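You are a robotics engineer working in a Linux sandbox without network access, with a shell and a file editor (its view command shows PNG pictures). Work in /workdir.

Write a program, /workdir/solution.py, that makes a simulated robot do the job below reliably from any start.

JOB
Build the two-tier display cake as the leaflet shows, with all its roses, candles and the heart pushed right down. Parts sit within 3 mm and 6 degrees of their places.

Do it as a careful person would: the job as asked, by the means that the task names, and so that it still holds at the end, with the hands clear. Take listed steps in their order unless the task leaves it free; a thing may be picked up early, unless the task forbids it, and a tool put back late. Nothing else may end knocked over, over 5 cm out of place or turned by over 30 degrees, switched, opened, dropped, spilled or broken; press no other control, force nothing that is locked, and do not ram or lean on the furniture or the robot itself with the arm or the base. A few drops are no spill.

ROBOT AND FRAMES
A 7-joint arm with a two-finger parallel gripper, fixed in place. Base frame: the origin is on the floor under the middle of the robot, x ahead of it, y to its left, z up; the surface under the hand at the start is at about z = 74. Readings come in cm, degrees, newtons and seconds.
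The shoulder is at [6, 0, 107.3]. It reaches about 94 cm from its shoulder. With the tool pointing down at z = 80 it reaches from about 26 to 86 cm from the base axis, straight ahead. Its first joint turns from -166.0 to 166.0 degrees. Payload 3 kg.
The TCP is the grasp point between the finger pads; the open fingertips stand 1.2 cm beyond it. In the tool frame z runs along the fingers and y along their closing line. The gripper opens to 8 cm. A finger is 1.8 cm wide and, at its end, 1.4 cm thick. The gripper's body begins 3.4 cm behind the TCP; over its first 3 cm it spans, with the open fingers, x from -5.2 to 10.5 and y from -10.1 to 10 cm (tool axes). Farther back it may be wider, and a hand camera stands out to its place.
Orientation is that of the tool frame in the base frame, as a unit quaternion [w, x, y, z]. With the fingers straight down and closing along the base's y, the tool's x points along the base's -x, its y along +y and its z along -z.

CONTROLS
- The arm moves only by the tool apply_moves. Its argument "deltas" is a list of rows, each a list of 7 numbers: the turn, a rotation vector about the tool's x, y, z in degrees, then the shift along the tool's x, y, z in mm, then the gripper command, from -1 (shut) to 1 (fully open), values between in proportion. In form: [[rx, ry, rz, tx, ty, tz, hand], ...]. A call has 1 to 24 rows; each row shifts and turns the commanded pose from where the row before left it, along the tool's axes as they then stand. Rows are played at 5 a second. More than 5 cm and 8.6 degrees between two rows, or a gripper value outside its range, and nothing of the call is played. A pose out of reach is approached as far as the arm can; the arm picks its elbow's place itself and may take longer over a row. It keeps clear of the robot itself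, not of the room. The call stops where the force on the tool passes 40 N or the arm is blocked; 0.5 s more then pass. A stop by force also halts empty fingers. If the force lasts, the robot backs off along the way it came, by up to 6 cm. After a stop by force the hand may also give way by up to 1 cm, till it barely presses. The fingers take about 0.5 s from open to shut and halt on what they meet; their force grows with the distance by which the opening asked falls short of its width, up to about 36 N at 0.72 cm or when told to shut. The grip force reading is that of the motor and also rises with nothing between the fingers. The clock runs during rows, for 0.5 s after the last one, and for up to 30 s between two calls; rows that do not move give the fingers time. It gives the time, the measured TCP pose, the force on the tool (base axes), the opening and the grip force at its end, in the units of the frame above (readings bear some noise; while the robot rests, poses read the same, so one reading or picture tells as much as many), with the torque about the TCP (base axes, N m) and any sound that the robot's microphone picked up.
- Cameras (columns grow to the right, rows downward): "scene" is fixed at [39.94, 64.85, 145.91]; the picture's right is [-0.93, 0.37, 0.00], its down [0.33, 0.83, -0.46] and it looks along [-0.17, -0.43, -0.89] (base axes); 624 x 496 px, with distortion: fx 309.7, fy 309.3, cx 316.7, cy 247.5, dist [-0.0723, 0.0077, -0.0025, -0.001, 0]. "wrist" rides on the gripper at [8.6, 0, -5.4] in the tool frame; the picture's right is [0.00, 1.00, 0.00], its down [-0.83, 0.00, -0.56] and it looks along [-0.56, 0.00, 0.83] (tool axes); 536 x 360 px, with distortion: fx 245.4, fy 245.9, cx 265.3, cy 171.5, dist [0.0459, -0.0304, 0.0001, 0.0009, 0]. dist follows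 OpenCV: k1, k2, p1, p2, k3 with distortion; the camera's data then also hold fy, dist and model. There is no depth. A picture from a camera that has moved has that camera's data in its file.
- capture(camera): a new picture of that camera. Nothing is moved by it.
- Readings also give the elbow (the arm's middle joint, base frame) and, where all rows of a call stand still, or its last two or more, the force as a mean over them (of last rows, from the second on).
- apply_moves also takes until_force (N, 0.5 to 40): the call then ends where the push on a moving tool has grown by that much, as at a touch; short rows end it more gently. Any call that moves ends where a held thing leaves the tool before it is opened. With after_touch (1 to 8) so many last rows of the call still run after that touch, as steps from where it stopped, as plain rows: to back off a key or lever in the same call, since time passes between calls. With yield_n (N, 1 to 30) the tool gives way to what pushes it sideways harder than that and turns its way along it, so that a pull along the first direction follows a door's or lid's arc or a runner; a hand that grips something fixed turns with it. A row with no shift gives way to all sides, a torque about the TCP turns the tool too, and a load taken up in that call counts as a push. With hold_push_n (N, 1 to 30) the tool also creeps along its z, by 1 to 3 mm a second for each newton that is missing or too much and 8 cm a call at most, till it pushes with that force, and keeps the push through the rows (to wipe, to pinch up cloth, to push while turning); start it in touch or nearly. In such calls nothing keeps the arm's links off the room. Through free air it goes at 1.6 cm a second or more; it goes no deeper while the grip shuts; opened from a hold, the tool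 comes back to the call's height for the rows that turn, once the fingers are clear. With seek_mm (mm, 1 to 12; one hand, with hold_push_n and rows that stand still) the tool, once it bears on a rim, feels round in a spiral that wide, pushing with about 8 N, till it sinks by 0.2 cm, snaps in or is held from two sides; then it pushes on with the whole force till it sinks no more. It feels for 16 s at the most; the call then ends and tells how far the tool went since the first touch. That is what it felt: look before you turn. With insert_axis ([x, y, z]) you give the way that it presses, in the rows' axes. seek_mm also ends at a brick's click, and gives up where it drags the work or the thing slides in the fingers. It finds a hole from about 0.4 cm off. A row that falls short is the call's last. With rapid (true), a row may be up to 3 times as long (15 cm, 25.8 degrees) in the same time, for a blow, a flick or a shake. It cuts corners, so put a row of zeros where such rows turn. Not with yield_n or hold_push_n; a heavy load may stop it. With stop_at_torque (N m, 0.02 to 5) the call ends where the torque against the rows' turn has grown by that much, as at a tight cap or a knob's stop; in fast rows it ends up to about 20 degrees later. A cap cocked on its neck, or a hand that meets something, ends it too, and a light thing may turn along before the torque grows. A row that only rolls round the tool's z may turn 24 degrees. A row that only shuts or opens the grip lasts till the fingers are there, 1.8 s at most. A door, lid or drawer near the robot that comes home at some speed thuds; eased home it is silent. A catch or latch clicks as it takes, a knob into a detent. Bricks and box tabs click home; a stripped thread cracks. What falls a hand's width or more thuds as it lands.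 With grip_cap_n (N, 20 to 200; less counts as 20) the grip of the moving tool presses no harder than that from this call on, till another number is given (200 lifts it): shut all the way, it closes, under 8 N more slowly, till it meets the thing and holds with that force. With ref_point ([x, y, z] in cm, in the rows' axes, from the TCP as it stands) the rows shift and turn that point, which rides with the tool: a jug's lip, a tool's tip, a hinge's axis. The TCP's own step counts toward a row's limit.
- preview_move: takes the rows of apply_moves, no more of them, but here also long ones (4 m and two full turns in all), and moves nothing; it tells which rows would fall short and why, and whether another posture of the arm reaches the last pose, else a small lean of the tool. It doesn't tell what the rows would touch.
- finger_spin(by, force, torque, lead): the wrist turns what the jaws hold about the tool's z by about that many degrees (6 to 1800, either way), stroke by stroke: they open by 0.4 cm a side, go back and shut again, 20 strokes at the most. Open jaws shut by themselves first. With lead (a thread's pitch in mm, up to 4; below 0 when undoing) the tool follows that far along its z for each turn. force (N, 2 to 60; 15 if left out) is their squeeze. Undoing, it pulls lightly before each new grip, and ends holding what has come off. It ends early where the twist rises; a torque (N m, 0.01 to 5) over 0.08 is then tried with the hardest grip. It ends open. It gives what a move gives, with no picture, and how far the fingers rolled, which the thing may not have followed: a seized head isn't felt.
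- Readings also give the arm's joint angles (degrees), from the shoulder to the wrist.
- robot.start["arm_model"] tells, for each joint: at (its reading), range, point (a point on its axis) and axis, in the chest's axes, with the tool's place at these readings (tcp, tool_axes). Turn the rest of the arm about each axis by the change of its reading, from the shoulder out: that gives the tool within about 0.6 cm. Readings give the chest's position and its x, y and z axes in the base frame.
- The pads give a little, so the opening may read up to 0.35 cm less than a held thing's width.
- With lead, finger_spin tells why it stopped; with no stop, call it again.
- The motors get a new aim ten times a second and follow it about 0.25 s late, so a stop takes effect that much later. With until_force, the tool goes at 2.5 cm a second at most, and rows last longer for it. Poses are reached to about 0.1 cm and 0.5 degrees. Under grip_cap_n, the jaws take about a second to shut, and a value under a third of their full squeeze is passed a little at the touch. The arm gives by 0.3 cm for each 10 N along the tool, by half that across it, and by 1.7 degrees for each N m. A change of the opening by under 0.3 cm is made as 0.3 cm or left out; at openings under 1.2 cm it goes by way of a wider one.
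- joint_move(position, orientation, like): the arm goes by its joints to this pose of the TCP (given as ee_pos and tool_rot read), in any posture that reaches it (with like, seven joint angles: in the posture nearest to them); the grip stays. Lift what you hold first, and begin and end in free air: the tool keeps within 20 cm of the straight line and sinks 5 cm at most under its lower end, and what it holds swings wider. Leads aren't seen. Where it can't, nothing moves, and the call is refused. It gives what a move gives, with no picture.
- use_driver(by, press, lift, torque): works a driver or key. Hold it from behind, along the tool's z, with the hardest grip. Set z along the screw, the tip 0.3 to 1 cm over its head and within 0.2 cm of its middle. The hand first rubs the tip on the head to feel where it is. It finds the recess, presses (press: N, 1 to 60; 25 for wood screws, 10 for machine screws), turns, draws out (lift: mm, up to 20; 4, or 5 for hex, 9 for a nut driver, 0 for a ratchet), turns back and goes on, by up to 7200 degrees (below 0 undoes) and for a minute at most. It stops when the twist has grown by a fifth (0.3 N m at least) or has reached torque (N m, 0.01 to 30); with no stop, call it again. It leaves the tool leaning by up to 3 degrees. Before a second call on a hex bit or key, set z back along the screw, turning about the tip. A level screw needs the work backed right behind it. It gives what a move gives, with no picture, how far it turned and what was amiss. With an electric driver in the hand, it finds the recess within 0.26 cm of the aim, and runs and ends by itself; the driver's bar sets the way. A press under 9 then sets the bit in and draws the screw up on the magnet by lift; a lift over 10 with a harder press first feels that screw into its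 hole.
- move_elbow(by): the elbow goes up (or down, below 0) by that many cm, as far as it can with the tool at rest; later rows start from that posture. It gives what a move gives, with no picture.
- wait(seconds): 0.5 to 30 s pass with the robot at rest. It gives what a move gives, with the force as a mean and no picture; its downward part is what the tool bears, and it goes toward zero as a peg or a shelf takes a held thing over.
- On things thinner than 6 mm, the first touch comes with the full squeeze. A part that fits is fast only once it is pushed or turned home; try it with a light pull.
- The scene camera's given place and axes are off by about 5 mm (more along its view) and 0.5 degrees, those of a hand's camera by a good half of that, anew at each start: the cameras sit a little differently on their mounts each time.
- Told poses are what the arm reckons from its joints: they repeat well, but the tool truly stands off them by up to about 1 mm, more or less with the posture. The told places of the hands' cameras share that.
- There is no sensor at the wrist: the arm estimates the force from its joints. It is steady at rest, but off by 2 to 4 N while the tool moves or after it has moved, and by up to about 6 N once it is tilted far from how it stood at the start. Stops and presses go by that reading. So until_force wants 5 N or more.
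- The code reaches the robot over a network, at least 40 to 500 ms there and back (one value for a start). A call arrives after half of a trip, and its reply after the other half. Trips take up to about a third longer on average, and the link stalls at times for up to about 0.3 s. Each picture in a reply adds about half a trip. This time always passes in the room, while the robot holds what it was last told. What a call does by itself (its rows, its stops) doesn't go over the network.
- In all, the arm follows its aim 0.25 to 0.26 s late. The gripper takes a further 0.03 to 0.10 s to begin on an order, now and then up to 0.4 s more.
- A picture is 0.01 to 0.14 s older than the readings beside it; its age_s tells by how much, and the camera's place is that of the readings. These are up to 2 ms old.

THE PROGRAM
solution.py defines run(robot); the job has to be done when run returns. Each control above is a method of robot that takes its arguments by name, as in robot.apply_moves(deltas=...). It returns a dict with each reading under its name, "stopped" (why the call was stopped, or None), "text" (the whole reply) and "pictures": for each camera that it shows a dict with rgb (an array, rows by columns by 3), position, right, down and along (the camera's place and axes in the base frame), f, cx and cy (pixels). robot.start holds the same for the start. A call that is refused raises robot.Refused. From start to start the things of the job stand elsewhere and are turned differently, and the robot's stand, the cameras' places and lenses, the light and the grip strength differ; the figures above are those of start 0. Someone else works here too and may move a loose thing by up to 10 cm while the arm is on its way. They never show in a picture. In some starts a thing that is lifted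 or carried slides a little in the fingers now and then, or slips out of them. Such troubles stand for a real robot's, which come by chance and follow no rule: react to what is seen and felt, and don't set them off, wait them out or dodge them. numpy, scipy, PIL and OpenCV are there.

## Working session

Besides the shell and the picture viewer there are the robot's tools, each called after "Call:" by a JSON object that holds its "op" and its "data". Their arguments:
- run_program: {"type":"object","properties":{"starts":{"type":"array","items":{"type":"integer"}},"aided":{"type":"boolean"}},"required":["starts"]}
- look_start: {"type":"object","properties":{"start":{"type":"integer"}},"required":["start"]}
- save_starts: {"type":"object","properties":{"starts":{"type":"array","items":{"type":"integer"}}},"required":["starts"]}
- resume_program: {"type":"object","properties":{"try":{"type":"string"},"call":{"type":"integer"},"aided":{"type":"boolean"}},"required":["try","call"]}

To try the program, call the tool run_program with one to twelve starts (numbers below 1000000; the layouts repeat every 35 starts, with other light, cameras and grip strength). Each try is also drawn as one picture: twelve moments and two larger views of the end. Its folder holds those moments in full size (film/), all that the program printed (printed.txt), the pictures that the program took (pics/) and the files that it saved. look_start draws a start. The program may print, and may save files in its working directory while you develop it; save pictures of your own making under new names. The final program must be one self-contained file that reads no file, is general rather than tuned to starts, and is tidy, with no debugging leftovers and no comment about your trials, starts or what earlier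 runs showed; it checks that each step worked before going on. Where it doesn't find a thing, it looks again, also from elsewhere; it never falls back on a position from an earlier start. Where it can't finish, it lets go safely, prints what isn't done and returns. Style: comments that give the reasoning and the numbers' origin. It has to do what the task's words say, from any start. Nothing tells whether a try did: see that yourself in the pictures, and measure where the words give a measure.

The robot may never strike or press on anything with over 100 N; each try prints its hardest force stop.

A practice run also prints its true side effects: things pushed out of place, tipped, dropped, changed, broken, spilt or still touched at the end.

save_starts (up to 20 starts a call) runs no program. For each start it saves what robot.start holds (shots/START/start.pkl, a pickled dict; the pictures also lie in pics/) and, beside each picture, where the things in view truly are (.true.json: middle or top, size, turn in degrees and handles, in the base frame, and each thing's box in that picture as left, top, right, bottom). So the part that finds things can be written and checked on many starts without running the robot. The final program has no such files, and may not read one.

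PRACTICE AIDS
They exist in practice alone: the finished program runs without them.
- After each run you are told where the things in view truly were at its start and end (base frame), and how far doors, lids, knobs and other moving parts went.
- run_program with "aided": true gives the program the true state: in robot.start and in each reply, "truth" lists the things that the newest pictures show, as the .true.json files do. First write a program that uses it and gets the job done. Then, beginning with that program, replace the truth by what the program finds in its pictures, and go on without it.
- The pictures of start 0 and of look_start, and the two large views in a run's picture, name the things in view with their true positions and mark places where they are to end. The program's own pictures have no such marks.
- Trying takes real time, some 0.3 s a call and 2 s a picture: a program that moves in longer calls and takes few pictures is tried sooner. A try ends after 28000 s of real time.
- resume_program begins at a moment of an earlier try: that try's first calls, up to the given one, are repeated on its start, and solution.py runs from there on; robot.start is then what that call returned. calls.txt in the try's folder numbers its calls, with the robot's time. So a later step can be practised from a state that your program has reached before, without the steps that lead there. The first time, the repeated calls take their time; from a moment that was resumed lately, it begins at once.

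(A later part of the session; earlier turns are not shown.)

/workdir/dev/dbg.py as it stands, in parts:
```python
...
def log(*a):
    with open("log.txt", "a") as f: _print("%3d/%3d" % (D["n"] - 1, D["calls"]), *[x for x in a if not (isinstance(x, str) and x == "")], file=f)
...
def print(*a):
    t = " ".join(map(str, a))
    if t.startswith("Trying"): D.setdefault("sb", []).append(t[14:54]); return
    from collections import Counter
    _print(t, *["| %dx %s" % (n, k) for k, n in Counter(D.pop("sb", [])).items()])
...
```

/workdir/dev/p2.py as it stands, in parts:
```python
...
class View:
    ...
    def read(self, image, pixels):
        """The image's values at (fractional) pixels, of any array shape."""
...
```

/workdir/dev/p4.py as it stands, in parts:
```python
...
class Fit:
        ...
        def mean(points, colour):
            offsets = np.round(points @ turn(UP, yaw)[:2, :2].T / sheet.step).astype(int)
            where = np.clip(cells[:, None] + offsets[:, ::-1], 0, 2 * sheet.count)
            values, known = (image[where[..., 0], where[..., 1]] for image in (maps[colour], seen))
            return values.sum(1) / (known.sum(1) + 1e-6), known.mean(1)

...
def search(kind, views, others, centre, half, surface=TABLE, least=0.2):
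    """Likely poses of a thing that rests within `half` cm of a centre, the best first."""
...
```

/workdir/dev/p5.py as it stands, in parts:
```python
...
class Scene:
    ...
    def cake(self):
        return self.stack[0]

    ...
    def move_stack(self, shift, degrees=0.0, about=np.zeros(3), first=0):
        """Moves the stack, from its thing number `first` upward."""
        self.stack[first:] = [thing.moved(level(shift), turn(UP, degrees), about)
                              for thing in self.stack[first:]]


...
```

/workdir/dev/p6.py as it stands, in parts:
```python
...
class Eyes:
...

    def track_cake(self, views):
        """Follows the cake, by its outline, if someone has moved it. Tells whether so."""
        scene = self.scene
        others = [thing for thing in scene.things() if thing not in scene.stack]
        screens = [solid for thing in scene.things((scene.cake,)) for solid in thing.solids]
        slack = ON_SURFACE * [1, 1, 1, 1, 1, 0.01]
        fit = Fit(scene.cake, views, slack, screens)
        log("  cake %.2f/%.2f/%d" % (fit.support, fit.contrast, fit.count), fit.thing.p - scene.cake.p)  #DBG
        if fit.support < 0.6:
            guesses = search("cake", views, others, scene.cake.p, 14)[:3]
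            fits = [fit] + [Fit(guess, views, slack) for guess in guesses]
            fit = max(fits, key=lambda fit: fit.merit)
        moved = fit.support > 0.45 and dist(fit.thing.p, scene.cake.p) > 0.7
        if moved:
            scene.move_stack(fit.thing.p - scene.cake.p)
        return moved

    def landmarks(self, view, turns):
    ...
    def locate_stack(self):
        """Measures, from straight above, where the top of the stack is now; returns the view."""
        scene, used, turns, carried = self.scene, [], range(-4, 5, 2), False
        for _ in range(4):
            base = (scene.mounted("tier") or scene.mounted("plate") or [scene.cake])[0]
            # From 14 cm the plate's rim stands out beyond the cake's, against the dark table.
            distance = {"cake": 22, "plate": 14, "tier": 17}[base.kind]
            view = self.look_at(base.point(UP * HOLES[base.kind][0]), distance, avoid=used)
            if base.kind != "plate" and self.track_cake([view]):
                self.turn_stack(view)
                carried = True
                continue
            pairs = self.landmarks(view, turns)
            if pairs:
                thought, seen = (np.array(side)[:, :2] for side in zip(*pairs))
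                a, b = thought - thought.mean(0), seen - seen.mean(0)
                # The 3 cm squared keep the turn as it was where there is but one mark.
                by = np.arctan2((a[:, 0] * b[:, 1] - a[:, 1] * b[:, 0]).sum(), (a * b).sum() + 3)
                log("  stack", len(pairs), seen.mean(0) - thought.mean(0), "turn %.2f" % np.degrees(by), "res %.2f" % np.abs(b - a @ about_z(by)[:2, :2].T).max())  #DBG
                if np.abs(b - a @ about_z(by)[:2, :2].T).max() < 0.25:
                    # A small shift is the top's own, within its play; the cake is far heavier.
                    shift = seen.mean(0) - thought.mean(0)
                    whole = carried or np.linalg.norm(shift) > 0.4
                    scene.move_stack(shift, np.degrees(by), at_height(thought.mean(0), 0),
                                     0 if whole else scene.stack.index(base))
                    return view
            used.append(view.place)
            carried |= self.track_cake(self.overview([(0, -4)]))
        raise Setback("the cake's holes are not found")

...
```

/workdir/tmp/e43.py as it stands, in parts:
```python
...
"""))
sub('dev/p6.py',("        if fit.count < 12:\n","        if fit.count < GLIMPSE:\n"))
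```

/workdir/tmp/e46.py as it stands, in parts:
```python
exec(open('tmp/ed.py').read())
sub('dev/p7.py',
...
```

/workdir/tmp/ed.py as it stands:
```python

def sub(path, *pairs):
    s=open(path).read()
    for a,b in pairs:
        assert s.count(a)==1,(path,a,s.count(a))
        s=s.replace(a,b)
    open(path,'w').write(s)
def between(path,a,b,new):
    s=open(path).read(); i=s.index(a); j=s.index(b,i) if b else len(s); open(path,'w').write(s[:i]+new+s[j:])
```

Call:
{"op": "run_program", "data": {"starts": [155,156,162,163,164,165,167,169,173,174,180,182], "aided": true}}

```text
start 155: the program ran to its end; ended at 1366 s after 690 calls; force stops 0; side effects: none; picture: runs/075_start155/film.png
truly, at the start (base frame, cm): cake pillar middle [5.9, 71.1, 75.1], turned -21.0 degrees; sugar rose middle [49.0, 26.5, 76.7], turned -31.0 degrees; cake pillar middle [8.2, 49.0, 75.1], turned 113.0 degrees; sugar rose middle [53.5, 23.8, 76.7], turned -31.0 degrees; cake pillar middle [16.5, 56.6, 75.1], turned 91.0 degrees; sugar rose middle [58.0, 21.1, 76.7], turned -31.0 degrees; cake pillar middle [55.6, 63.8, 75.1], turned 56.0 degrees; sugar rose middle [51.7, 30.9, 76.7], turned -31.0 degrees; separator plate middle [21.8, 81.8, 77.6], turned -42.0 degrees; top tier middle [39.3, 75.7, 76.7], turned -33.0 degrees; heart topper middle [65.8, 50.4, 74.6], turned -178.0 degrees; cake candle middle [56.2, 28.2, 78.9], turned -31.0 degrees; cake candle middle [60.6, 25.5, 78.9], turned -31.0 degrees; cake candle middle [54.4, 35.4, 78.9], turned -31.0 degrees; cake candle middle [58.9, 32.7, 78.9], turned -31.0 degrees; display cake middle [43.6, 53.5, 78.1], turned -45.0 degrees
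truly, at the end (base frame, cm): cake pillar middle [43.6, 59.7, 83.9], turned 45.0 degrees; sugar rose middle [49.1, 59.0, 81.9], turned 114.0 degrees; cake pillar middle [49.8, 53.5, 83.9], turned -104.0 degrees; sugar rose middle [49.1, 47.9, 81.9], turned 124.0 degrees; cake pillar middle [43.6, 47.3, 83.9], turned -162.0 degrees; sugar rose middle [38.1, 48.0, 81.9], turned 164.0 degrees; cake pillar middle [37.4, 53.5, 83.9], turned 37.0 degrees; sugar rose middle [38.1, 58.9, 81.9], turned 14.0 degrees; separator plate middle [43.7, 53.5, 87.8], turned 135.0 degrees; top tier middle [43.7, 53.5, 90.3], turned 135.0 degrees; heart topper middle [43.7, 53.5, 95.5], turned 136.0 degrees; cake candle middle [47.1, 53.5, 95.0], turned 25.0 degrees; cake candle middle [43.7, 56.9, 95.0], turned -107.0 degrees; cake candle middle [40.3, 53.5, 95.0], turned 143.0 degrees; cake candle middle [43.7, 50.1, 95.0], turned 24.0 degrees; display cake middle [43.6, 53.5, 78.1], turned -45.0 degrees
The cake is built. | 1x the arm can't swing there.
VERDICT ro4 0.10 t0 | pi4 0.03 t0 | pl1 0.10 t0 y0 | ti1 0.11 t0 y0 | he1 0.10 t0 y1 | ca4 0.11 t0

start 156: the program ran to its end; ended at 1460 s after 788 calls; force stops 0; side effects: none; picture: runs/075_start156/film.png
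truly, at the start (base frame, cm): cake pillar middle [3.1, 64.4, 75.1], turned -3.0 degrees; sugar rose middle [49.7, 25.7, 76.7], turned -14.0 degrees; cake pillar middle [26.9, 73.5, 75.1], turned -6.0 degrees; sugar rose middle [54.7, 24.5, 76.7], turned -14.0 degrees; cake pillar middle [50.4, 68.2, 75.1], turned 156.0 degrees; sugar rose middle [59.8, 23.2, 76.7], turned -14.0 degrees; cake pillar middle [10.3, 60.9, 75.1], turned -34.0 degrees; sugar rose middle [51.0, 30.8, 76.7], turned -14.0 degrees; separator plate middle [24.0, 84.6, 77.6], turned -22.0 degrees; top tier middle [38.1, 72.9, 76.7], turned -46.0 degrees; heart topper middle [64.4, 47.8, 74.6], turned -83.0 degrees; cake candle middle [56.0, 29.5, 78.9], turned -14.0 degrees; cake candle middle [61.0, 28.3, 78.9], turned -14.0 degrees; cake candle middle [52.2, 35.8, 78.9], turned -14.0 degrees; cake candle middle [57.3, 34.6, 78.9], turned -14.0 degrees; decoration block middle [56.0, 29.5, 75.5], turned -14.0 degrees
truly, at the end (base frame, cm): cake pillar middle [43.6, 59.7, 83.9], turned 47.0 degrees; sugar rose middle [49.1, 58.9, 81.9], turned 110.0 degrees; cake pillar middle [43.6, 47.2, 83.9], turned 104.0 degrees; sugar rose middle [49.1, 47.9, 81.9], turned 10.0 degrees; cake pillar middle [37.3, 53.5, 83.9], turned 24.0 degrees; sugar rose middle [38.1, 59.0, 81.9], turned -48.0 degrees; sugar rose middle [38.0, 47.9, 81.9], turned -178.0 degrees; separator plate middle [43.6, 53.4, 87.8], turned -136.0 degrees; top tier middle [43.5, 53.4, 90.3], turned 135.0 degrees; heart topper middle [43.6, 53.4, 95.5], turned 135.0 degrees; cake candle middle [46.9, 53.4, 95.0], turned 70.0 degrees; cake candle middle [40.1, 53.5, 95.0], turned -60.0 degrees; cake candle middle [43.5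, 56.8, 95.0], turned -96.0 degrees; cake candle middle [43.5, 50.1, 95.0], turned -70.0 degrees; display cake middle [43.6, 53.5, 78.1], turned -45.0 degrees; pillar block middle [19.9, 64.4, 75.5], turned -45.0 degrees
The cake is built. | 1x the bar has been moved.
VERDICT ro4 0.06 t0 | pi3 0.07 t0 | pl1 0.05 t0 y-1 | ti1 0.10 t0 y0 | he1 0.05 t0 y0 | ca4 0.10 t0

start 162: the program ran to its end; ended at 1289 s after 652 calls; force stops 0; side effects: none; picture: runs/075_start162/film.png
truly, at the start (base frame, cm): cake pillar middle [46.9, 26.4, 75.1], turned 156.0 degrees; sugar rose middle [66.4, -13.1, 76.7], turned -84.0 degrees; cake pillar middle [43.7, 32.1, 75.1], turned -103.0 degrees; sugar rose middle [67.0, -18.3, 76.7], turned -84.0 degrees; cake pillar middle [44.3, 41.7, 75.1], turned 2.0 degrees; sugar rose middle [67.5, -23.4, 76.7], turned -84.0 degrees; cake pillar middle [79.3, 10.2, 75.1], turned -167.0 degrees; sugar rose middle [71.6, -12.5, 76.7], turned -84.0 degrees; separator plate middle [68.7, 41.7, 77.6], turned -84.0 degrees; top tier middle [75.7, 25.4, 76.7], turned -76.0 degrees; heart topper middle [46.5, -19.3, 74.6], turned 167.0 degrees; cake candle middle [72.1, -17.7, 78.9], turned -84.0 degrees; cake candle middle [72.7, -22.8, 78.9], turned -84.0 degrees; cake candle middle [76.7, -11.9, 78.9], turned -84.0 degrees; cake candle middle [77.3, -17.1, 78.9], turned -84.0 degrees; pillar block middle [54.6, 31.5, 75.5], turned -90.0 degrees
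truly, at the end (base frame, cm): cake pillar middle [59.3, 2.6, 83.9], turned 162.0 degrees; cake pillar middle [68.0, 2.6, 83.9], turned -108.0 degrees; sugar rose middle [63.7, -0.8, 81.9], turned 137.0 degrees; sugar rose middle [63.6, 14.8, 81.9], turned -153.0 degrees; cake pillar middle [59.2, 11.3, 83.9], turned 78.0 degrees; sugar rose middle [55.8, 7.0, 81.9], turned 127.0 degrees; separator plate middle [63.6, 6.9, 87.8], turned 180.0 degrees; top tier middle [63.7, 6.9, 90.3], turned -179.0 degrees; heart topper middle [63.7, 6.9, 95.5], turned 90.0 degrees; cake candle middle [61.3, 4.5, 95.0], turned -22.0 degrees; cake candle middle [61.2, 9.3, 95.0], turned 86.0 degrees; cake candle middle [66.1, 4.6, 95.0], turned 147.0 degrees; cake candle middle [66.1, 9.3, 95.0], turned -141.0 degrees; display cake middle [63.6, 7.0, 78.1], turned -90.0 degrees; pillar block middle [54.6, 31.5, 75.5], turned -90.0 degrees
The cake is built.
VERDICT ro3 0.05 t0 | pi3 0.06 t0 | pl1 0.10 t0 y-0 | ti1 0.13 t0 y1 | he1 0.12 t0 y-0 | ca4 0.14 t0

start 163: the program ran to its end; ended at 2581 s after 1093 calls; force stops 0; side effects: none; picture: runs/075_start163/film.png
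truly, at the start (base frame, cm): cake pillar middle [40.7, 37.5, 75.1], turned -99.0 degrees; sugar rose middle [50.6, -12.2, 76.7], turned -76.0 degrees; cake pillar middle [47.0, 45.1, 75.1], turned 133.0 degrees; sugar rose middle [51.8, -17.2, 76.7], turned -76.0 degrees; cake pillar middle [78.8, 8.6, 75.4], turned 115.0 degrees; sugar rose middle [53.1, -22.3, 76.7], turned -76.0 degrees; cake pillar middle [44.4, 22.5, 75.1], turned 54.0 degrees; sugar rose middle [55.6, -10.9, 76.7], turned -76.0 degrees; separator plate middle [69.9, 40.1, 77.6], turned -66.0 degrees; top tier middle [75.3, 23.8, 76.7], turned -90.0 degrees; heart topper middle [78.1, -7.4, 74.6], turned -138.0 degrees; cake candle middle [56.9, -16.0, 78.9], turned -76.0 degrees; cake candle middle [58.2, -21.0, 78.9], turned -76.0 degrees; cake candle middle [60.6, -9.6, 78.9], turned -76.0 degrees; cake candle middle [61.9, -14.7, 78.9], turned -76.0 degrees; pillar block middle [54.6, 31.5, 75.5], turned -90.0 degrees
truly, at the end (base frame, cm): cake pillar middle [68.0, 2.6, 83.9], turned -121.0 degrees; sugar rose middle [63.7, -0.8, 81.9], turned 135.0 degrees; cake pillar middle [59.3, 11.4, 83.9], turned 124.0 degrees; sugar rose middle [63.6, 14.8, 81.9], turned 114.0 degrees; cake pillar middle [59.3, 2.6, 83.9], turned 150.0 degrees; sugar rose middle [55.8, 7.0, 81.9], turned 123.0 degrees; separator plate middle [63.7, 6.9, 87.8], turned -180.0 degrees; top tier middle [63.7, 7.0, 90.3], turned 180.0 degrees; heart topper middle [63.7, 7.0, 95.5], turned 88.0 degrees; cake candle middle [61.3, 4.6, 95.0], turned 85.0 degrees; cake candle middle [66.1, 4.6, 95.0], turned -122.0 degrees; cake candle middle [61.4, 9.4, 95.0], turned 11.0 degrees; cake candle middle [66.1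, 9.5, 95.0], turned -76.0 degrees; display cake middle [63.6, 7.0, 78.1], turned -90.0 degrees; decoration block middle [56.9, -16.0, 75.5], turned -76.0 degrees; pillar block middle [54.6, 31.5, 75.5], turned -90.0 degrees
The cake is built.
VERDICT ro3 0.04 t0 | pi3 0.06 t0 | pl1 0.12 t0 y-0 | ti1 0.08 t0 y-0 | he1 0.06 t0 y-2 | ca4 0.16 t0

start 164: the program ran to its end; ended at 1426 s after 720 calls; force stops 0; side effects: none; picture: runs/075_start164/film.png
truly, at the start (base frame, cm): cake pillar middle [37.9, 22.4, 75.1], turned 12.0 degrees; sugar rose middle [47.0, -20.9, 76.7], turned -57.0 degrees; cake pillar middle [60.3, 18.0, 75.1], turned 179.0 degrees; sugar rose middle [49.9, -25.2, 76.7], turned -57.0 degrees; cake pillar middle [43.7, 13.2, 75.1], turned 96.0 degrees; sugar rose middle [52.7, -29.6, 76.7], turned -57.0 degrees; cake pillar middle [45.8, 36.4, 75.1], turned -153.0 degrees; sugar rose middle [51.4, -18.0, 76.7], turned -57.0 degrees; separator plate middle [68.7, 35.0, 77.6], turned -69.0 degrees; top tier middle [75.3, 18.8, 76.7], turned -90.0 degrees; heart topper middle [79.4, -6.1, 74.6], turned 10.0 degrees; cake candle middle [54.2, -22.4, 78.9], turned -57.0 degrees; cake candle middle [57.1, -26.7, 78.9], turned -57.0 degrees; cake candle middle [55.8, -15.2, 78.9], turned -57.0 degrees; cake candle middle [58.6, -19.5, 78.9], turned -57.0 degrees; decoration block middle [54.2, -22.4, 75.5], turned -57.0 degrees
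truly, at the end (base frame, cm): cake pillar middle [68.0, 6.5, 83.9], turned 30.0 degrees; cake pillar middle [59.3, 6.4, 83.9], turned 35.0 degrees; sugar rose middle [63.7, 9.8, 81.9], turned 153.0 degrees; cake pillar middle [59.3, -2.3, 83.9], turned 150.0 degrees; sugar rose middle [55.8, 2.1, 81.9], turned 113.0 degrees; sugar rose middle [63.7, -5.8, 81.9], turned -48.0 degrees; separator plate middle [63.7, 2.1, 87.8], turned -180.0 degrees; top tier middle [63.7, 2.0, 90.3], turned 179.0 degrees; heart topper middle [63.7, 2.0, 95.5], turned 88.0 degrees; cake candle middle [61.2, -0.3, 95.0], turned -168.0 degrees; cake candle middle [66.1, -0.4, 95.0], turned 141.0 degrees; cake candle middle [61.3, 4.5, 95.0], turned 103.0 degrees; cake candle middle [66.1, 4.4, 95.0], turned -110.0 degrees; display cake middle [63.6, 2.0, 78.1], turned -90.0 degrees; pillar block middle [54.6, 26.5, 75.5], turned -90.0 degrees; decoration block middle [54.2, -22.3, 75.5], turned -57.0 degrees
The cake is built.
VERDICT ro3 0.07 t0 | pi3 0.08 t0 | pl1 0.07 t0 y-0 | ti1 0.08 t0 y-1 | he1 0.06 t0 y-2 | ca4 0.08 t0

start 165: the program ran to its end; ended at 1362 s after 707 calls; force stops 0; side effects: none; picture: runs/075_start165/film.png
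truly, at the start (base frame, cm): cake pillar middle [38.4, 29.5, 75.1], turned -55.0 degrees; sugar rose middle [53.2, -29.9, 76.7], turned -66.0 degrees; cake pillar middle [46.9, 32.2, 75.1], turned 180.0 degrees; sugar rose middle [55.3, -34.7, 76.7], turned -66.0 degrees; cake pillar middle [51.3, 42.5, 75.1], turned -49.0 degrees; sugar rose middle [57.4, -39.5, 76.7], turned -66.0 degrees; cake pillar middle [79.4, -4.9, 75.1], turned 59.0 degrees; sugar rose middle [58.0, -27.8, 76.7], turned -66.0 degrees; separator plate middle [70.7, 31.1, 77.6], turned -93.0 degrees; top tier middle [75.0, 14.2, 76.7], turned -86.0 degrees; heart topper middle [72.4, -30.3, 74.6], turned 119.0 degrees; cake candle middle [60.1, -32.6, 78.9], turned -66.0 degrees; cake candle middle [62.2, -37.4, 78.9], turned -66.0 degrees; cake candle middle [62.8, -25.8, 78.9], turned -66.0 degrees; cake candle middle [64.8, -30.5, 78.9], turned -66.0 degrees; decoration block middle [60.1, -32.6, 75.5], turned -66.0 degrees
truly, at the end (base frame, cm): cake pillar middle [59.2, -7.5, 83.9], turned 162.0 degrees; cake pillar middle [68.0, -7.4, 83.9], turned -147.0 degrees; sugar rose middle [63.5, 4.8, 81.9], turned 143.0 degrees; sugar rose middle [55.8, -3.0, 81.9], turned -26.0 degrees; cake pillar middle [59.2, 1.3, 83.9], turned -16.0 degrees; sugar rose middle [63.6, -10.8, 81.9], turned 123.0 degrees; separator plate middle [63.7, -3.0, 87.8], turned -180.0 degrees; top tier middle [63.7, -3.1, 90.3], turned 90.0 degrees; heart topper middle [63.6, -3.1, 95.5], turned 91.0 degrees; cake candle middle [66.0, -5.5, 95.0], turned -128.0 degrees; cake candle middle [61.3, -0.7, 95.0], turned 143.0 degrees; cake candle middle [61.3, -5.5, 95.0], turned -135.0 degrees; cake candle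 middle [66.1, -0.7, 95.0], turned 44.0 degrees; display cake middle [63.6, -3.0, 78.1], turned -90.0 degrees; pillar block middle [54.6, 21.5, 75.5], turned -90.0 degrees; decoration block middle [60.1, -32.6, 75.5], turned -66.0 degrees
The cake is built. | 1x the arm was stopped: stopped in row 6: t
VERDICT ro3 0.07 t0 | pi3 0.07 t0 | pl1 0.12 t0 y-0 | ti1 0.15 t0 y-0 | he1 0.08 t0 y1 | ca4 0.16 t0

start 167: the program ran to its end; ended at 1451 s after 786 calls; force stops 0; side effects: none; picture: runs/075_start167/film.png
truly, at the start (base frame, cm): cake pillar middle [44.2, 51.5, 75.1], turned -156.0 degrees; sugar rose middle [59.4, 16.3, 76.7], turned -43.0 degrees; cake pillar middle [29.2, 40.6, 75.1], turned -160.0 degrees; sugar rose middle [63.1, 12.7, 76.7], turned -43.0 degrees; cake pillar middle [42.5, 21.1, 75.1], turned -49.0 degrees; sugar rose middle [66.9, 9.1, 76.7], turned -43.0 degrees; cake pillar middle [67.5, 51.5, 75.1], turned -61.0 degrees; sugar rose middle [62.9, 20.1, 76.7], turned -43.0 degrees; separator plate middle [38.9, 65.2, 77.6], turned -44.0 degrees; top tier middle [55.2, 61.1, 76.7], turned -45.0 degrees; heart topper middle [80.1, 5.1, 74.6], turned 33.0 degrees; cake candle middle [66.7, 16.5, 78.9], turned -43.0 degrees; cake candle middle [70.5, 12.9, 78.9], turned -43.0 degrees; cake candle middle [66.5, 23.8, 78.9], turned -43.0 degrees; cake candle middle [70.3, 20.3, 78.9], turned -43.0 degrees; pillar block middle [34.0, 50.3, 75.5], turned -45.0 degrees
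truly, at the end (base frame, cm): cake pillar middle [57.7, 33.1, 83.9], turned -163.0 degrees; sugar rose middle [52.2, 44.8, 81.9], turned 178.0 degrees; sugar rose middle [63.2, 33.8, 81.9], turned -40.0 degrees; cake pillar middle [51.5, 39.3, 83.9], turned -21.0 degrees; sugar rose middle [52.2, 33.7, 81.9], turned 131.0 degrees; separator plate middle [57.7, 39.2, 87.8], turned -135.0 degrees; top tier middle [57.8, 39.3, 90.3], turned 136.0 degrees; heart topper middle [57.8, 39.3, 95.5], turned 137.0 degrees; cake candle middle [57.9, 35.9, 95.0], turned -18.0 degrees; cake candle middle [54.3, 39.2, 95.0], turned -48.0 degrees; cake candle middle [57.7, 42.7, 95.0], turned -107.0 degrees; cake candle middle [61.2, 39.3, 95.0], turned 103.0 degrees; display cake middle [57.7, 39.3, 78.1], turned -45.0 degrees; decoration block middle [66.7, 16.5, 75.5], turned -43.0 degrees; pillar block middle [34.0, 50.3, 75.5], turned -45.0 degrees
The cake is built.
VERDICT ro3 0.06 t0 | pi2 0.02 t0 | pl1 0.09 t0 y-0 | ti1 0.11 t0 y1 | he1 0.10 t0 y2 | ca4 0.19 t0

start 169: the program ran to its end; ended at 1239 s after 696 calls; force stops 0; side effects: none; picture: runs/075_start169/film.png
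truly, at the start (base frame, cm): cake pillar middle [40.8, 29.6, 75.1], turned -98.0 degrees; sugar rose middle [56.5, -14.9, 76.7], turned -101.0 degrees; cake pillar middle [38.9, 20.1, 75.1], turned 164.0 degrees; sugar rose middle [55.5, -19.9, 76.7], turned -101.0 degrees; cake pillar middle [59.2, 20.1, 75.1], turned 10.0 degrees; sugar rose middle [54.5, -25.0, 76.7], turned -101.0 degrees; cake pillar middle [53.4, 19.8, 75.1], turned 0.0 degrees; sugar rose middle [61.6, -15.9, 76.7], turned -101.0 degrees; separator plate middle [64.3, 32.2, 77.6], turned -87.0 degrees; top tier middle [70.3, 18.8, 76.7], turned -90.0 degrees; heart topper middle [36.6, -24.8, 74.6], turned -102.0 degrees; cake candle middle [60.6, -21.0, 78.9], turned -101.0 degrees; cake candle middle [59.6, -26.1, 78.9], turned -101.0 degrees; cake candle middle [66.7, -16.9, 78.9], turned -101.0 degrees; cake candle middle [65.7, -22.0, 78.9], turned -101.0 degrees; pillar block middle [49.6, 26.5, 75.5], turned -90.0 degrees
truly, at the end (base frame, cm): sugar rose middle [50.7, 2.0, 81.9], turned 39.0 degrees; cake pillar middle [63.0, 6.4, 83.9], turned -40.0 degrees; sugar rose middle [58.6, 9.8, 81.9], turned -121.0 degrees; cake pillar middle [54.2, -2.4, 83.9], turned 127.0 degrees; sugar rose middle [58.5, -5.8, 81.9], turned -151.0 degrees; cake pillar middle [54.2, 6.4, 83.9], turned 10.0 degrees; separator plate middle [58.6, 2.0, 87.8], turned 180.0 degrees; top tier middle [58.5, 1.9, 90.3], turned -180.0 degrees; heart topper middle [58.5, 1.9, 95.5], turned -90.0 degrees; cake candle middle [60.9, 4.3, 95.0], turned -171.0 degrees; cake candle middle [56.0, 4.3, 95.0], turned 78.0 degrees; cake candle middle [60.9, -0.5, 95.0], turned -61.0 degrees; cake candle middle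 [56.0, -0.5, 95.0], turned 169.0 degrees; display cake middle [58.6, 2.0, 78.1], turned -90.0 degrees; pillar block middle [49.6, 26.5, 75.5], turned -90.0 degrees; decoration block middle [60.5, -20.9, 75.5], turned -101.0 degrees
The cake is built. | 1x the pillar is not where it was.
VERDICT ro3 0.06 t0 | pi3 0.04 t0 | pl1 0.03 t0 y0 | ti1 0.13 t0 y0 | he1 0.12 t0 y0 | ca4 0.21 t0

start 173: the program ran to its end; ended at 1354 s after 670 calls; force stops 0; side effects: none; picture: runs/075_start173/film.png
truly, at the start (base frame, cm): cake pillar middle [64.3, -0.1, 75.1], turned -61.0 degrees; sugar rose middle [27.7, -41.3, 76.7], turned -135.0 degrees; cake pillar middle [37.1, -15.8, 75.1], turned -29.0 degrees; sugar rose middle [24.0, -44.9, 76.7], turned -135.0 degrees; cake pillar middle [64.4, -27.0, 75.1], turned 166.0 degrees; sugar rose middle [20.3, -48.6, 76.7], turned -135.0 degrees; cake pillar middle [36.2, -29.2, 75.1], turned -110.0 degrees; sugar rose middle [31.3, -45.0, 76.7], turned -135.0 degrees; separator plate middle [76.3, -17.5, 77.6], turned -112.0 degrees; top tier middle [70.1, -36.4, 76.7], turned -135.0 degrees; heart topper middle [40.2, -67.6, 74.6], turned -79.0 degrees; cake candle middle [27.7, -48.6, 78.9], turned -135.0 degrees; cake candle middle [24.0, -52.3, 78.9], turned -135.0 degrees; cake candle middle [35.0, -48.6, 78.9], turned -135.0 degrees; cake candle middle [31.3, -52.3, 78.9], turned -135.0 degrees; decoration block middle [27.7, -48.6, 75.5], turned -135.0 degrees
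truly, at the end (base frame, cm): sugar rose middle [55.5, -45.6, 81.9], turned -80.0 degrees; cake pillar middle [49.9, -46.3, 83.9], turned 173.0 degrees; sugar rose middle [55.4, -34.6, 81.9], turned 60.0 degrees; cake pillar middle [49.9, -33.9, 83.9], turned 36.0 degrees; sugar rose middle [44.4, -45.6, 81.9], turned -19.0 degrees; cake pillar middle [43.7, -40.1, 83.9], turned 114.0 degrees; sugar rose middle [44.4, -34.5, 81.9], turned 69.0 degrees; separator plate middle [50.0, -40.1, 87.8], turned 135.0 degrees; top tier middle [50.0, -40.0, 90.3], turned 135.0 degrees; heart topper middle [50.0, -40.0, 95.5], turned 46.0 degrees; cake candle middle [50.0, -43.4, 95.0], turned -140.0 degrees; cake candle middle [46.6, -40.0, 95.0], turned -160.0 degrees; cake candle middle [49.9, -36.6, 95.0], turned -100.0 degrees; cake candle middle [53.4, -40.0, 95.0], turned 0.0 degrees; display cake middle [49.9, -40.0, 78.1], turned -135.0 degrees; decoration block middle [27.7, -48.6, 75.5], turned -135.0 degrees
The cake is built. | 1x the pillar is not where it was.
VERDICT ro4 0.06 t0 | pi3 0.04 t0 | pl1 0.09 t0 y-0 | ti1 0.12 t0 y-0 | he1 0.11 t0 y1 | ca4 0.12 t0

start 174: the program ran to its end; ended at 2083 s after 1098 calls; force stops 0; side effects: none; picture: runs/075_start174/film.png
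truly, at the start (base frame, cm): cake pillar middle [33.1, 34.2, 75.1], turned -170.0 degrees; sugar rose middle [67.5, 24.7, 76.7], turned -39.0 degrees; cake pillar middle [38.5, 40.1, 75.1], turned 56.0 degrees; sugar rose middle [71.5, 21.4, 76.7], turned -39.0 degrees; cake pillar middle [45.4, 61.5, 75.1], turned -72.0 degrees; sugar rose middle [75.6, 18.1, 76.7], turned -39.0 degrees; cake pillar middle [26.2, 43.9, 75.1], turned 26.0 degrees; sugar rose middle [70.8, 28.7, 76.7], turned -39.0 degrees; separator plate middle [39.1, 76.7, 77.6], turned -28.0 degrees; top tier middle [53.5, 67.6, 76.7], turned -43.0 degrees; heart topper middle [80.0, 40.1, 74.6], turned 90.0 degrees; cake candle middle [74.8, 25.4, 78.9], turned -39.0 degrees; cake candle middle [78.9, 22.1, 78.9], turned -39.0 degrees; cake candle middle [74.1, 32.7, 78.9], turned -39.0 degrees; cake candle middle [78.1, 29.4, 78.9], turned -39.0 degrees
truly, at the end (base frame, cm): cake pillar middle [51.2, 46.7, 83.9], turned -81.0 degrees; sugar rose middle [62.9, 41.1, 81.9], turned 166.0 degrees; cake pillar middle [57.3, 40.4, 83.9], turned -166.0 degrees; sugar rose middle [51.8, 41.2, 81.9], turned 86.0 degrees; cake pillar middle [57.5, 52.8, 83.9], turned 85.0 degrees; sugar rose middle [52.0, 52.2, 81.9], turned 165.0 degrees; separator plate middle [57.5, 46.6, 87.8], turned -46.0 degrees; top tier middle [57.7, 46.6, 90.3], turned -44.0 degrees; heart topper middle [57.7, 46.5, 95.5], turned 135.0 degrees; cake candle middle [57.7, 43.2, 95.0], turned -21.0 degrees; cake candle middle [61.0, 46.6, 95.0], turned -22.0 degrees; cake candle middle [54.3, 46.5, 95.0], turned 146.0 degrees; cake candle middle [57.7, 49.9, 95.0], turned 58.0 degrees; display cake middle [57.4,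 46.6, 78.1], turned -46.0 degrees; pillar block middle [34.0, 57.3, 75.5], turned -45.0 degrees
The cake is built. | 1x the pillar is not where it was. | 2x the plate is not where it was. | 2x the heart is not where it was.
VERDICT ro3 0.08 t0 | pi3 0.04 t0 | pl1 0.09 t0 y-0 | ti1 0.29 t0 y2 | he1 0.31 t0 y1 | ca4 0.33 t0

start 180: the program ran to its end; ended at 1268 s after 739 calls; force stops 0; side effects: none; picture: runs/075_start180/film.png
truly, at the start (base frame, cm): cake pillar middle [49.3, 29.0, 75.1], turned -95.0 degrees; sugar rose middle [56.9, -25.7, 76.7], turned -93.0 degrees; cake pillar middle [68.8, 9.9, 75.1], turned 77.0 degrees; sugar rose middle [56.6, -30.9, 76.7], turned -93.0 degrees; cake pillar middle [66.5, 14.2, 75.1], turned 98.0 degrees; sugar rose middle [56.4, -36.1, 76.7], turned -93.0 degrees; cake pillar middle [90.3, 19.2, 75.1], turned -70.0 degrees; sugar rose middle [62.1, -26.0, 76.7], turned -93.0 degrees; separator plate middle [71.4, 25.1, 77.6], turned -83.0 degrees; top tier middle [81.2, 9.0, 76.7], turned -89.0 degrees; heart topper middle [84.4, -40.2, 74.6], turned -22.0 degrees; cake candle middle [61.8, -31.2, 78.9], turned -93.0 degrees; cake candle middle [61.6, -36.4, 78.9], turned -93.0 degrees; cake candle middle [67.3, -26.3, 78.9], turned -93.0 degrees; cake candle middle [67.0, -31.5, 78.9], turned -93.0 degrees; display cake middle [68.6, -8.0, 78.1], turned -90.0 degrees
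truly, at the end (base frame, cm): cake pillar middle [73.0, -12.4, 83.9], turned 152.0 degrees; cake pillar middle [64.2, -12.3, 83.9], turned 142.0 degrees; sugar rose middle [68.6, -15.8, 81.9], turned -62.0 degrees; sugar rose middle [68.6, -0.2, 81.9], turned -73.0 degrees; cake pillar middle [64.2, -3.6, 83.9], turned -17.0 degrees; sugar rose middle [60.8, -8.0, 81.9], turned 137.0 degrees; separator plate middle [68.6, -8.1, 87.8], turned 180.0 degrees; top tier middle [68.5, -8.0, 90.3], turned 89.0 degrees; heart topper middle [68.5, -8.0, 95.5], turned 91.0 degrees; cake candle middle [70.9, -10.4, 95.0], turned -25.0 degrees; cake candle middle [70.9, -5.6, 95.0], turned 45.0 degrees; cake candle middle [66.1, -10.3, 95.0], turned -134.0 degrees; cake candle middle [66.1, -5.5, 95.0], turned 86.0 degrees; display cake middle [68.6, -8.0, 78.1], turned -90.0 degrees; decoration block middle [61.5, -31.4, 75.5], turned -94.0 degrees; pillar block middle [58.1, 20.1, 75.5], turned -90.0 degrees
The cake is built.
VERDICT ro3 0.02 t0 | pi3 0.08 t0 | pl1 0.11 t0 y0 | ti1 0.11 t0 y-1 | he1 0.10 t0 y1 | ca4 0.14 t0

start 182: the program ran to its end; ended at 1654 s after 850 calls; force stops 0; side effects: none; picture: runs/075_start182/film.png
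truly, at the start (base frame, cm): cake pillar middle [49.1, 76.2, 75.1], turned 40.0 degrees; sugar rose middle [66.2, 19.8, 76.7], turned -23.0 degrees; cake pillar middle [25.8, 28.9, 75.1], turned 102.0 degrees; sugar rose middle [71.0, 17.8, 76.7], turned -23.0 degrees; cake pillar middle [37.9, 37.9, 75.1], turned -130.0 degrees; sugar rose middle [75.8, 15.8, 76.7], turned -23.0 degrees; cake pillar middle [61.3, 58.4, 75.1], turned -41.0 degrees; sugar rose middle [68.2, 24.6, 76.7], turned -23.0 degrees; separator plate middle [31.3, 70.0, 77.6], turned -38.0 degrees; top tier middle [50.6, 63.0, 76.7], turned -45.0 degrees; heart topper middle [53.3, 13.2, 74.6], turned -179.0 degrees; cake candle middle [73.0, 22.6, 78.9], turned -23.0 degrees; cake candle middle [77.8, 20.6, 78.9], turned -23.0 degrees; cake candle middle [70.2, 29.4, 78.9], turned -23.0 degrees; cake candle middle [75.0, 27.4, 78.9], turned -23.0 degrees; pillar block middle [30.5, 53.8, 75.5], turned -45.0 degrees
truly, at the end (base frame, cm): cake pillar middle [54.2, 36.6, 83.9], turned -150.0 degrees; sugar rose middle [59.7, 48.3, 81.9], turned -98.0 degrees; sugar rose middle [59.7, 37.3, 81.9], turned -8.0 degrees; cake pillar middle [54.2, 49.1, 83.9], turned 26.0 degrees; sugar rose middle [48.7, 48.4, 81.9], turned 23.0 degrees; cake pillar middle [48.0, 42.8, 83.9], turned 87.0 degrees; sugar rose middle [48.7, 37.3, 81.9], turned -7.0 degrees; separator plate middle [54.1, 42.8, 87.8], turned 135.0 degrees; top tier middle [54.2, 42.8, 90.3], turned 134.0 degrees; heart topper middle [54.2, 42.8, 95.5], turned 134.0 degrees; cake candle middle [54.1, 39.4, 95.0], turned 9.0 degrees; cake candle middle [54.2, 46.2, 95.0], turned 177.0 degrees; cake candle middle [57.6, 42.7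, 95.0], turned 9.0 degrees; cake candle middle [50.8, 42.9, 95.0], turned -20.0 degrees; display cake middle [54.2, 42.9, 78.1], turned -45.0 degrees; pillar block middle [30.5, 53.8, 75.5], turned -45.0 degrees
The cake is built.
VERDICT ro4 0.06 t0 | pi3 0.05 t0 | pl1 0.11 t0 y0 | ti1 0.06 t0 y-1 | he1 0.04 t0 y-1 | ca4 0.13 t0
```

```bash
cd /workdir; grep "SETBACK\|fetch \(pi\|pl\|ti\|he\)\|raked\|re-lay\|  cake \|  stack \|centre\|lowered\|seated\|  plate " runs/075_start174/log.txt | awk '$1+0>=55' | sed 's/| seat//' | cut -c1-125 | grep -v "raked\|seated\|  plate 0.\?[0-9]*/[0-9.]* " | head -90
```

```text
 57/308   cake 1.00/0.72/137 [-0.01 -0.11 -0.  ]
 57/308   stack 4 [ 0.  -0.1] turn 0.11 res 0.03
 58/320   lowered [0. 0.] True first 0.06 high 0.06 [0.2 2.4 2.1] w 1.60
 59/323 fetch plate [0.05]
 61/331   cake 1.00/0.69/154 [-0.15  0.12 -0.  ]
 61/331   stack 4 [-0.12  0.14] turn -0.07 res 0.04
 62/337 SETBACK the plate is not where it was
 65/347   cake 0.83/0.61/422 [ 0.13 -0.13 -0.01]
 65/347   plate 0.90/0.86
 65/347 fetch plate [1.78]
 67/352   cake 1.00/0.71/155 [ 0.11 -0.01 -0.  ]
 67/352   stack 4 [0.15 0.01] turn -0.05 res 0.04
 68/355 SETBACK the plate is not where it was
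 71/365   cake 0.86/0.64/474 [-0.01 -0.05 -0.  ]
 71/365   plate 1.00/0.89
 71/365 fetch plate [2.07]
 73/370   cake 1.00/0.69/155 [-0.03 -0.05 -0.  ]
 73/370   stack 4 [ 0.01 -0.03] turn 0.01 res 0.05
 76/392   lowered [0. 0.] True first -0.03 high -0.03 [0.9 1.2 0.9] w 2.46
 77/395 fetch tier [0.3]
 79/402   plate 1.00/0.75/117
 79/402   stack 1 [ 0.02 -0.09] turn 0.00 res 0.00
 82/425   lowered [0. 0.] True first 0.13 high 0.13 [0.  0.9 1.8] w 4.84
 83/428 fetch heart [50.]
128/632   lowered [-0.  0.] True first 0.08 high 0.08 [-1.4  0.   3.5] w 1.05
129/635 fetch heart [50.]
159/742 SETBACK the heart is not where it was
161/760   lowered [0. 0.] True first 0.01 high 0.02 [-0.1  0.6  2.8] w 1.05
162/763 fetch heart [19.15]
172/798 SETBACK the heart is not where it was
174/816   lowered [0. 0.] True first 0.03 high 0.03 [-0.8  1.1  2.3] w 1.05
175/819 fetch heart [13.31]
176/822   re-lay inf 4.7
180/852 fetch heart [1.6]
183/872   cake 1.00/0.69/140 [-0.33  0.06 -0.  ]
183/872   stack 4 [-0.32  0.09] turn -1.02 res 0.01
184/886   lowered [-0.  0.] True first 0.11 high 0.11 [-2.   0.5  0.5] w 0.43
186/891   cake 0.94/0.75/117 [-0.56  0.1  -0.  ]
186/891   stack 3 [-0.25  0.14] turn 0.14 res 0.02
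189/908   cake 0.96/0.74/101 [-0.47  0.28  0.  ]
189/908   stack 2 [0.09 0.1 ] turn 0.28 res 0.04
190/920   lowered [0. 0.] True first -0.06 high -0.07 [-1.7 -1.1 14.5] w 1.05
194/942   cake 0.97/0.72/98 [-0.32  0.17  0.  ]
194/942   stack 2 [-0.07  0.08] turn -0.48 res 0.02
195/954   lowered [0. 0.] True first 0.05 high 0.04 [-0.7  0.2  3. ] w 1.05
199/977   cake 0.98/0.65/105 [-0.35  0.2  -0.  ]
199/977   stack 2 [-0.04 -0.02] turn -0.28 res 0.01
200/990   lowered [0. 0.] True first 0.01 high 0.01 [-0.4  1.4  2.4] w 1.05
204/1012   cake 1.00/0.72/102 [-0.29  0.1   0.  ]
204/1012   stack 4 [-0.05 -0.01] turn 2.39 res 0.04
205/1019   lowered [ 0. -0.] True first 2.22 high 2.22 [-2.1  1.1  1.3] w 1.05
206/1028   lowered [ 0. -0.] True first -0.01 high -0.01 [-1.9  0.3  3.6] w 1.05
208/1036   cake 0.95/0.75/92 [-0.4   0.17 -0.  ]
208/1036   stack 5 [-0.1   0.12] turn -1.30 res 0.05
209/1037   cake 0.98/0.76/90 [-0.38  0.16 -0.  ]
209/1037   stack 5 [ 0.02 -0.01] turn -0.08 res 0.06
209/1037   centre [ 0.09 -0.19  0.  ] [-0.09  0.18 13.63] e[ 0.11 -0.04  0.08] t0/0 y0.2 e[ 0.49 -0.13 -4.1 ] t0/0
210/1056   cake 0.94/0.71/72 [-0.55  0.16 -0.  ]
210/1056   stack 5 [-0.24 -0.02] turn 0.77 res 0.04
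210/1056   centre [ 0.23 -0.11  0.  ] [-0.32  0.17 13.63] e[-0.03  0.04  0.08] t0/0 y-0.0 e[ 0.49 -0.13 -4.1 ] t0/0
211/1074   cake 0.98/0.78/92 [-0.4   0.15 -0.  ]
211/1074   stack 5 [ 0.21 -0.09] turn -0.15 res 0.04
211/1074   centre [ 0.13 -0.08  0.  ] [-0.11  0.08 13.63] e[ 0.08 -0.05  0.08] t0/0 y-0.2 e[ 0.49 -0.13 -4.1 ] t0/0
212/1094   cake 0.98/0.76/91 [-0.38  0.12 -0.  ]
212/1094   stack 5 [ 0.01 -0.03] turn -0.09 res 0.05
212/1094   centre [ 0.12 -0.05  0.  ] [-0.1   0.05 13.63] e[ 0.09 -0.08  0.08] t0/0 y-0.3 e[ 0.49 -0.13 -4.1 ] t0/0
```

```bash
cd /workdir; cat > tmp/q15.py <<'EOF'
import glob,re,numpy as np
V=lambda s:np.array(s.split(),float)[:2]
A,B,S,N=[],[],[],[]
for f in sorted(glob.glob('runs/0[5-7]*/log.txt')):
    for l in open(f):
        m=re.search(r'  cake ([\d.]+)/\S+/(\d+) \[(.*)\]',l)
        if m: sh=V(m[3]); sup=float(m[1]); n=int(m[2])
        if ' centre [' in l:
            e=re.findall(r'e\[([^\]]*)\]',l)
            if len(e)==2: a=V(e[0])-V(e[1]); A.append(a); B.append(a-sh); S.append((sup,n)); N.append(f[5:17])
A,B,S=np.array(A),np.array(B),np.array(S); r=lambda X:np.linalg.norm(X,axis=1)
print(len(A),'support min',S.min(0))
for k in (0,0.3,0.5,0.7,1):
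    X=r(A*(1-k)+B*k); print(k,'rms %.3f p90 %.3f p99 %.3f max %.2f'%(np.sqrt((X**2).mean()),*np.percentile(X,[90,99]),X.max()))
print('mean',A.mean(0),B.mean(0)); print([(N[i],round(r(B)[i],2)) for i in np.argsort(-r(B))[:5]])
EOF
python3 tmp/q15.py
```

```text
110 support min [ 0.94 71.  ]
0 rms 0.122 p90 0.122 p99 0.416 max 0.55
0.3 rms 0.098 p90 0.121 p99 0.306 max 0.38
0.5 rms 0.088 p90 0.128 p99 0.256 max 0.29
0.7 rms 0.085 p90 0.133 p99 0.183 max 0.27
1 rms 0.094 p90 0.143 p99 0.188 max 0.25
mean [-0.04390909  0.01718182] [ 0.00827273 -0.00527273]
[('053_start89/', np.float64(0.25)), ('075_start156', np.float64(0.19)), ('053_start89/', np.float64(0.18)), ('073_start147', np.float64(0.17)), ('065_start111', np.float64(0.17))]
```

```bash
cd /workdir; cat > tmp/e47.py <<'EOF'
exec(open('tmp/ed.py').read())
sub('dev/p6.py',
("""    def track_cake(self, views):
        \"\"\"Follows the cake, by its outline, if someone has moved it. Tells whether so.\"\"\"
""","""    def track_cake(self, views, trust=0.0):
        \"\"\"Follows the cake, by its outline, if someone has moved it. Tells whether so.

        A slighter shift may be a nudge or the picture's error: the share `trust` of it is taken.
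        \"\"\"
"""),
("""        if moved:
            scene.move_stack(fit.thing.p - scene.cake.p)
        return moved
""","""        scene.move_stack((fit.thing.p - scene.cake.p) * (1 if moved else trust * (fit.support > 0.9)))
        return moved
"""),
("self.track_cake([view]):","self.track_cake([view], 0.5):"))
sub('dev/p6.py',("""        scene.move_stack((fit.thing.p - scene.cake.p) * (1 if moved else trust * (fit.support > 0.9)))
""","""        if moved or trust and fit.support > 0.9:
            scene.move_stack((fit.thing.p - scene.cake.p) * (1 if moved else trust))
"""))
EOF
python3 tmp/e47.py; grep -n "base = \|base\b" dev/p6.py | sed -n 1,40p | grep -n "locate\|mounted(\"plate\")" ; for s in 174 163; do echo $s; grep "raked\|push plan\|SETBACK the heart" runs/075_start$s/log.txt | sed 's/array//g; s/  */ /g' | cut -c1-100 | paste - - | cut -c1-175; done; for d in runs/0[4-7]*_start{69,104,139,58,93,128}; do echo $d $(grep -c raked $d/log.txt); done 2>/dev/null
```

```text
12:438:            base = (scene.mounted("tier") or scene.mounted("plate") or [scene.cake])[0]
174
 84/434 push plan 3 16 [14.43 -8.25 0.6 ]	 86/451 push plan 3 16 [14.32 -8.24 0.6 ]
 91/476 raked 8.0 cm (([6.02, 1.23, 0.03]), -11, ([20.29, 10.39, 0.63]))	 91/476 push plan 4 22 [15.02 -5.56 0.63]
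 96/492 raked 8.0 cm (([5.7 , 1.76, 0.11]), -10, ([20.43, 9.43, 0.74]))	 96/492 push plan 1 4 [22.27 11.7 0.74]
101/510 raked 4.0 cm (([-2.28, 0.57, -0.01]), -4, ([20.25, 10.51, 0.73]))	101/510 push plan 4 12 [13.91 -8.54 0.73]
106/538 raked 8.0 cm (([5.84, 1.32, 0.01]), 9, ([19.44, 10.12, 0.74]))	106/538 push plan 4 13 [13.83 -8.76 0.74]
111/555 raked 2.5 cm (([ 0.1 , -0.03, 0.05]), -2, ([18.07, 11.14, 0.79]))	111/555 push plan 3 6 [14.94 -6.36 0.79]
116/575 raked 8.0 cm (([ 5.77, 1.36, -0.02]), -8, ([18.16, 10.12, 0.77]))	116/575 push plan 3 9 [14.52 -9.89 0.77]
121/599 raked 8.0 cm (([ 5.55, 2.37, -0.06]), -9, ([18.46, 9.23, 0.7 ]))	121/599 push plan 4 18 [ 13.62 -11.76 0.7 ]
126/617 raked 4.0 cm (([-0.5 , -0.15, 0.02]), -1, ([17. , 6.02, 0.73]))	130/637 push plan 2 3 [15.17 -7.58 0.73]
132/649 push plan 2 4 [15.14 -7.63 0.73]	137/667 raked 8.0 cm (([5.26, 3.18, 0.12]), -10, ([17.46, 5.28, 0.85]))
137/667 push plan 3 3 [ 13.73 -10.75 0.85]	142/683 raked 4.0 cm (([ 1.89, 1.12, -0.03]), 3, ([16.57, 4.95, 0.82]))
142/683 push plan 2 4 [14.97 -8.72 0.82]	147/702 raked 8.0 cm (([ 5.18, 3.18, -0.07]), -10, ([17.09, 4.14, 0.75]))
147/702 push plan 3 6 [14.53 -9.3 0.75]	152/720 raked 4.0 cm (([0.41, 0.11, 0.04]), 4, ([15.72, 4.47, 0.79]))
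152/720 push plan 2 2 [13.76 -9.15 0.79]	157/739 raked 8.0 cm (([ 4.56, 4.16, -0.04]), 10, ([15.23, 3.92, 0.75]))
157/739 push plan 2 2 [13.6 -9.63 0.75]	159/742 SETBACK the heart is not where it was
163/767 push plan 2 2 [13.45 -9.63 0.74]	165/779 push plan 2 2 [13.53 -9.76 0.74]
170/795 raked 8.0 cm (([-0.59, 0.16, 0.05]), -7, ([14.74, -3.52, 0.79]))	170/795 push plan 1 1 [ 13.97 -10.47 0.79]
172/798 SETBACK the heart is not where it was	
163
 46/247 push plan 2 4 [ 4.76 16.17 1.12]	 48/263 push plan 2 4 [ 4.76 16.17 1.12]
 53/279 raked 2.5 cm (([0.41, 0.11, 0.2 ]), 3, ([-2.27, 15.5 , 1.32]))	 53/279 push plan 2 11 [-6.64 14.59 1.32]
 58/294 raked 4.0 cm (([ 0.31, 0.08, -0.2 ]), 0, ([-5.29, 15.21, 1.12]))	 58/294 push plan 2 6 [-7.42 13.64 1.12]
 63/309 raked 4.0 cm (([-0.23, 1.68, -0. ]), 29, ([-8.4 , 14.68, 1.12]))	 63/309 push plan 2 4 [-6.4 14.19 1.12]
 68/323 raked 4.0 cm (([ 0.45, -1.65, 0.08]), 28, ([-5.36, 15.1 , 1.2 ]))	 68/323 push plan 1 2 [-6.8 14.86 1.2 ]
 73/338 raked 4.0 cm (([-0.19, 1.78, -0.06]), 30, ([-8.58, 14.67, 1.14]))	 73/338 push plan 1 10 [-7.19 14.6 1.14]
 78/353 raked 4.0 cm (([ 0.44, -1.64, -0.04]), 28, ([-5.55, 15.04, 1.1 ]))	 78/353 push plan 1 3 [-6.99 14.84 1.1 ]
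 83/368 raked 4.0 cm (([-0.15, 1.45, -0.01]), 30, ([-8.45, 14.69, 1.09]))	 83/368 push plan 2 8 [-5.83 15.73 1.09]
 88/382 raked 4.0 cm (([ 0.2 , -1.7 , 0.02]), -30, ([-5.3 , 15.06, 1.1 ]))	 92/407 push plan 1 2 [-6.72 14.9 1.1 ]
 94/422 push plan 1 2 [-6.72 14.9 1.1 ]	 99/438 raked 4.0 cm (([-0.19, 1.89, -0.01]), 29, ([-8.61, 14.71, 1.09]))
 99/438 push plan 4 14 [-3.21 15.77 1.09]	104/451 raked 4.0 cm (([ 0.23, -1.5 , -0.01]), -29, ([-5.66, 15.1 , 1.08]))
104/451 push plan 1 4 [-7.1 14.9 1.08]	109/464 raked 4.0 cm (([-0.17, 1.57, 0.02]), 29, ([-8.67, 14.73, 1.11]))
109/464 push plan 4 14 [-3.28 15.79 1.11]	114/477 raked 4.0 cm (([ 0.21, -1.67, -0. ]), -29, ([-5.55, 15.1 , 1.1 ]))
114/477 push plan 1 3 [-7. 14.9 1.1]	119/490 raked 4.0 cm (([-0.26, 2.02, -0.05]), 29, ([-9.02, 14.64, 1.05]))
119/490 push plan 5 53 [-16.5 -0.22 1.05]	124/506 raked 2.5 cm (([-0.08, -0.12, 0.05]), 0, ([-9. , 13.12, 1.11]))
124/506 push plan 2 3 [-6.79 15.54 1.11]	129/520 raked 4.0 cm (([ 0.5 , 0.18, -0.11]), -4, ([-7.8, 13.4, 1. ]))
129/520 push plan 4 25 [-18.79 0.23 1. ]	134/533 raked 4.0 cm (([0.12, 0.13, 0.03]), -5, ([-6.9 , 12.58, 1.03]))
138/558 push plan 2 6 [-4.5 15.79 1.03]	140/572 push plan 2 6 [-4.5 15.79 1.03]
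145/588 raked 6.0 cm (([0.15, 0.11, 0.05]), 2, ([-3.38, 15.29, 1.08]))	145/588 push plan 1 1 [-4.63 15.89 1.08]
150/603 raked 4.0 cm (([-0.15, -0.18, 0.02]), 4, ([-4.46, 15.74, 1.1 ]))	150/603 push plan 2 26 [-6.63 15.29 1.1 ]
155/617 raked 2.5 cm (([ 0.32, -0.18, -0.03]), 4, ([-5.02, 15.88, 1.07]))	155/617 push plan 1 3 [-3.63 15.93 1.07]
160/632 raked 4.0 cm (([-0.08, 0.29, 0.04]), -4, ([-3.91, 15.85, 1.11]))	160/632 push plan 5 63 [ 7.43 13.37 1.11]
165/646 raked 4.0 cm (([ 0.53, -0.08, 0.05]), -5, ([-2.64, 15.67, 1.16]))	165/646 push plan 2 11 [ 0.99 14.15 1.16]
170/661 raked 4.0 cm (([-0.09, 0.05, -0.07]), -3, ([-0.23, 16.83, 1.09]))	170/661 push plan 5 66 [-19.7 -0.53 1.09]
175/676 raked 6.0 cm (([-0.21, -0.2 , -0.05]), 5, ([-3.89, 14.03, 1.04]))	175/676 push plan 2 44 [-6.18 14.1 1.04]
180/691 raked 2.5 cm (([ 0.05, -0.09, 0.12]), -4, ([-5.01, 13.27, 1.16]))	184/716 push plan 1 1 [-6.09 14.22 1.15]
186/733 push plan 1 1 [-6.09 14.22 1.15]	191/749 raked 4.0 cm (([-0.16, -0.21, -0.12]), 4, ([-5.88, 14.06, 1.04]))
runs/043_start69 1
runs/062_start104 2
runs/071_start139 6
runs/042_start58 7
runs/054_start93 3
runs/067_start128 4
```

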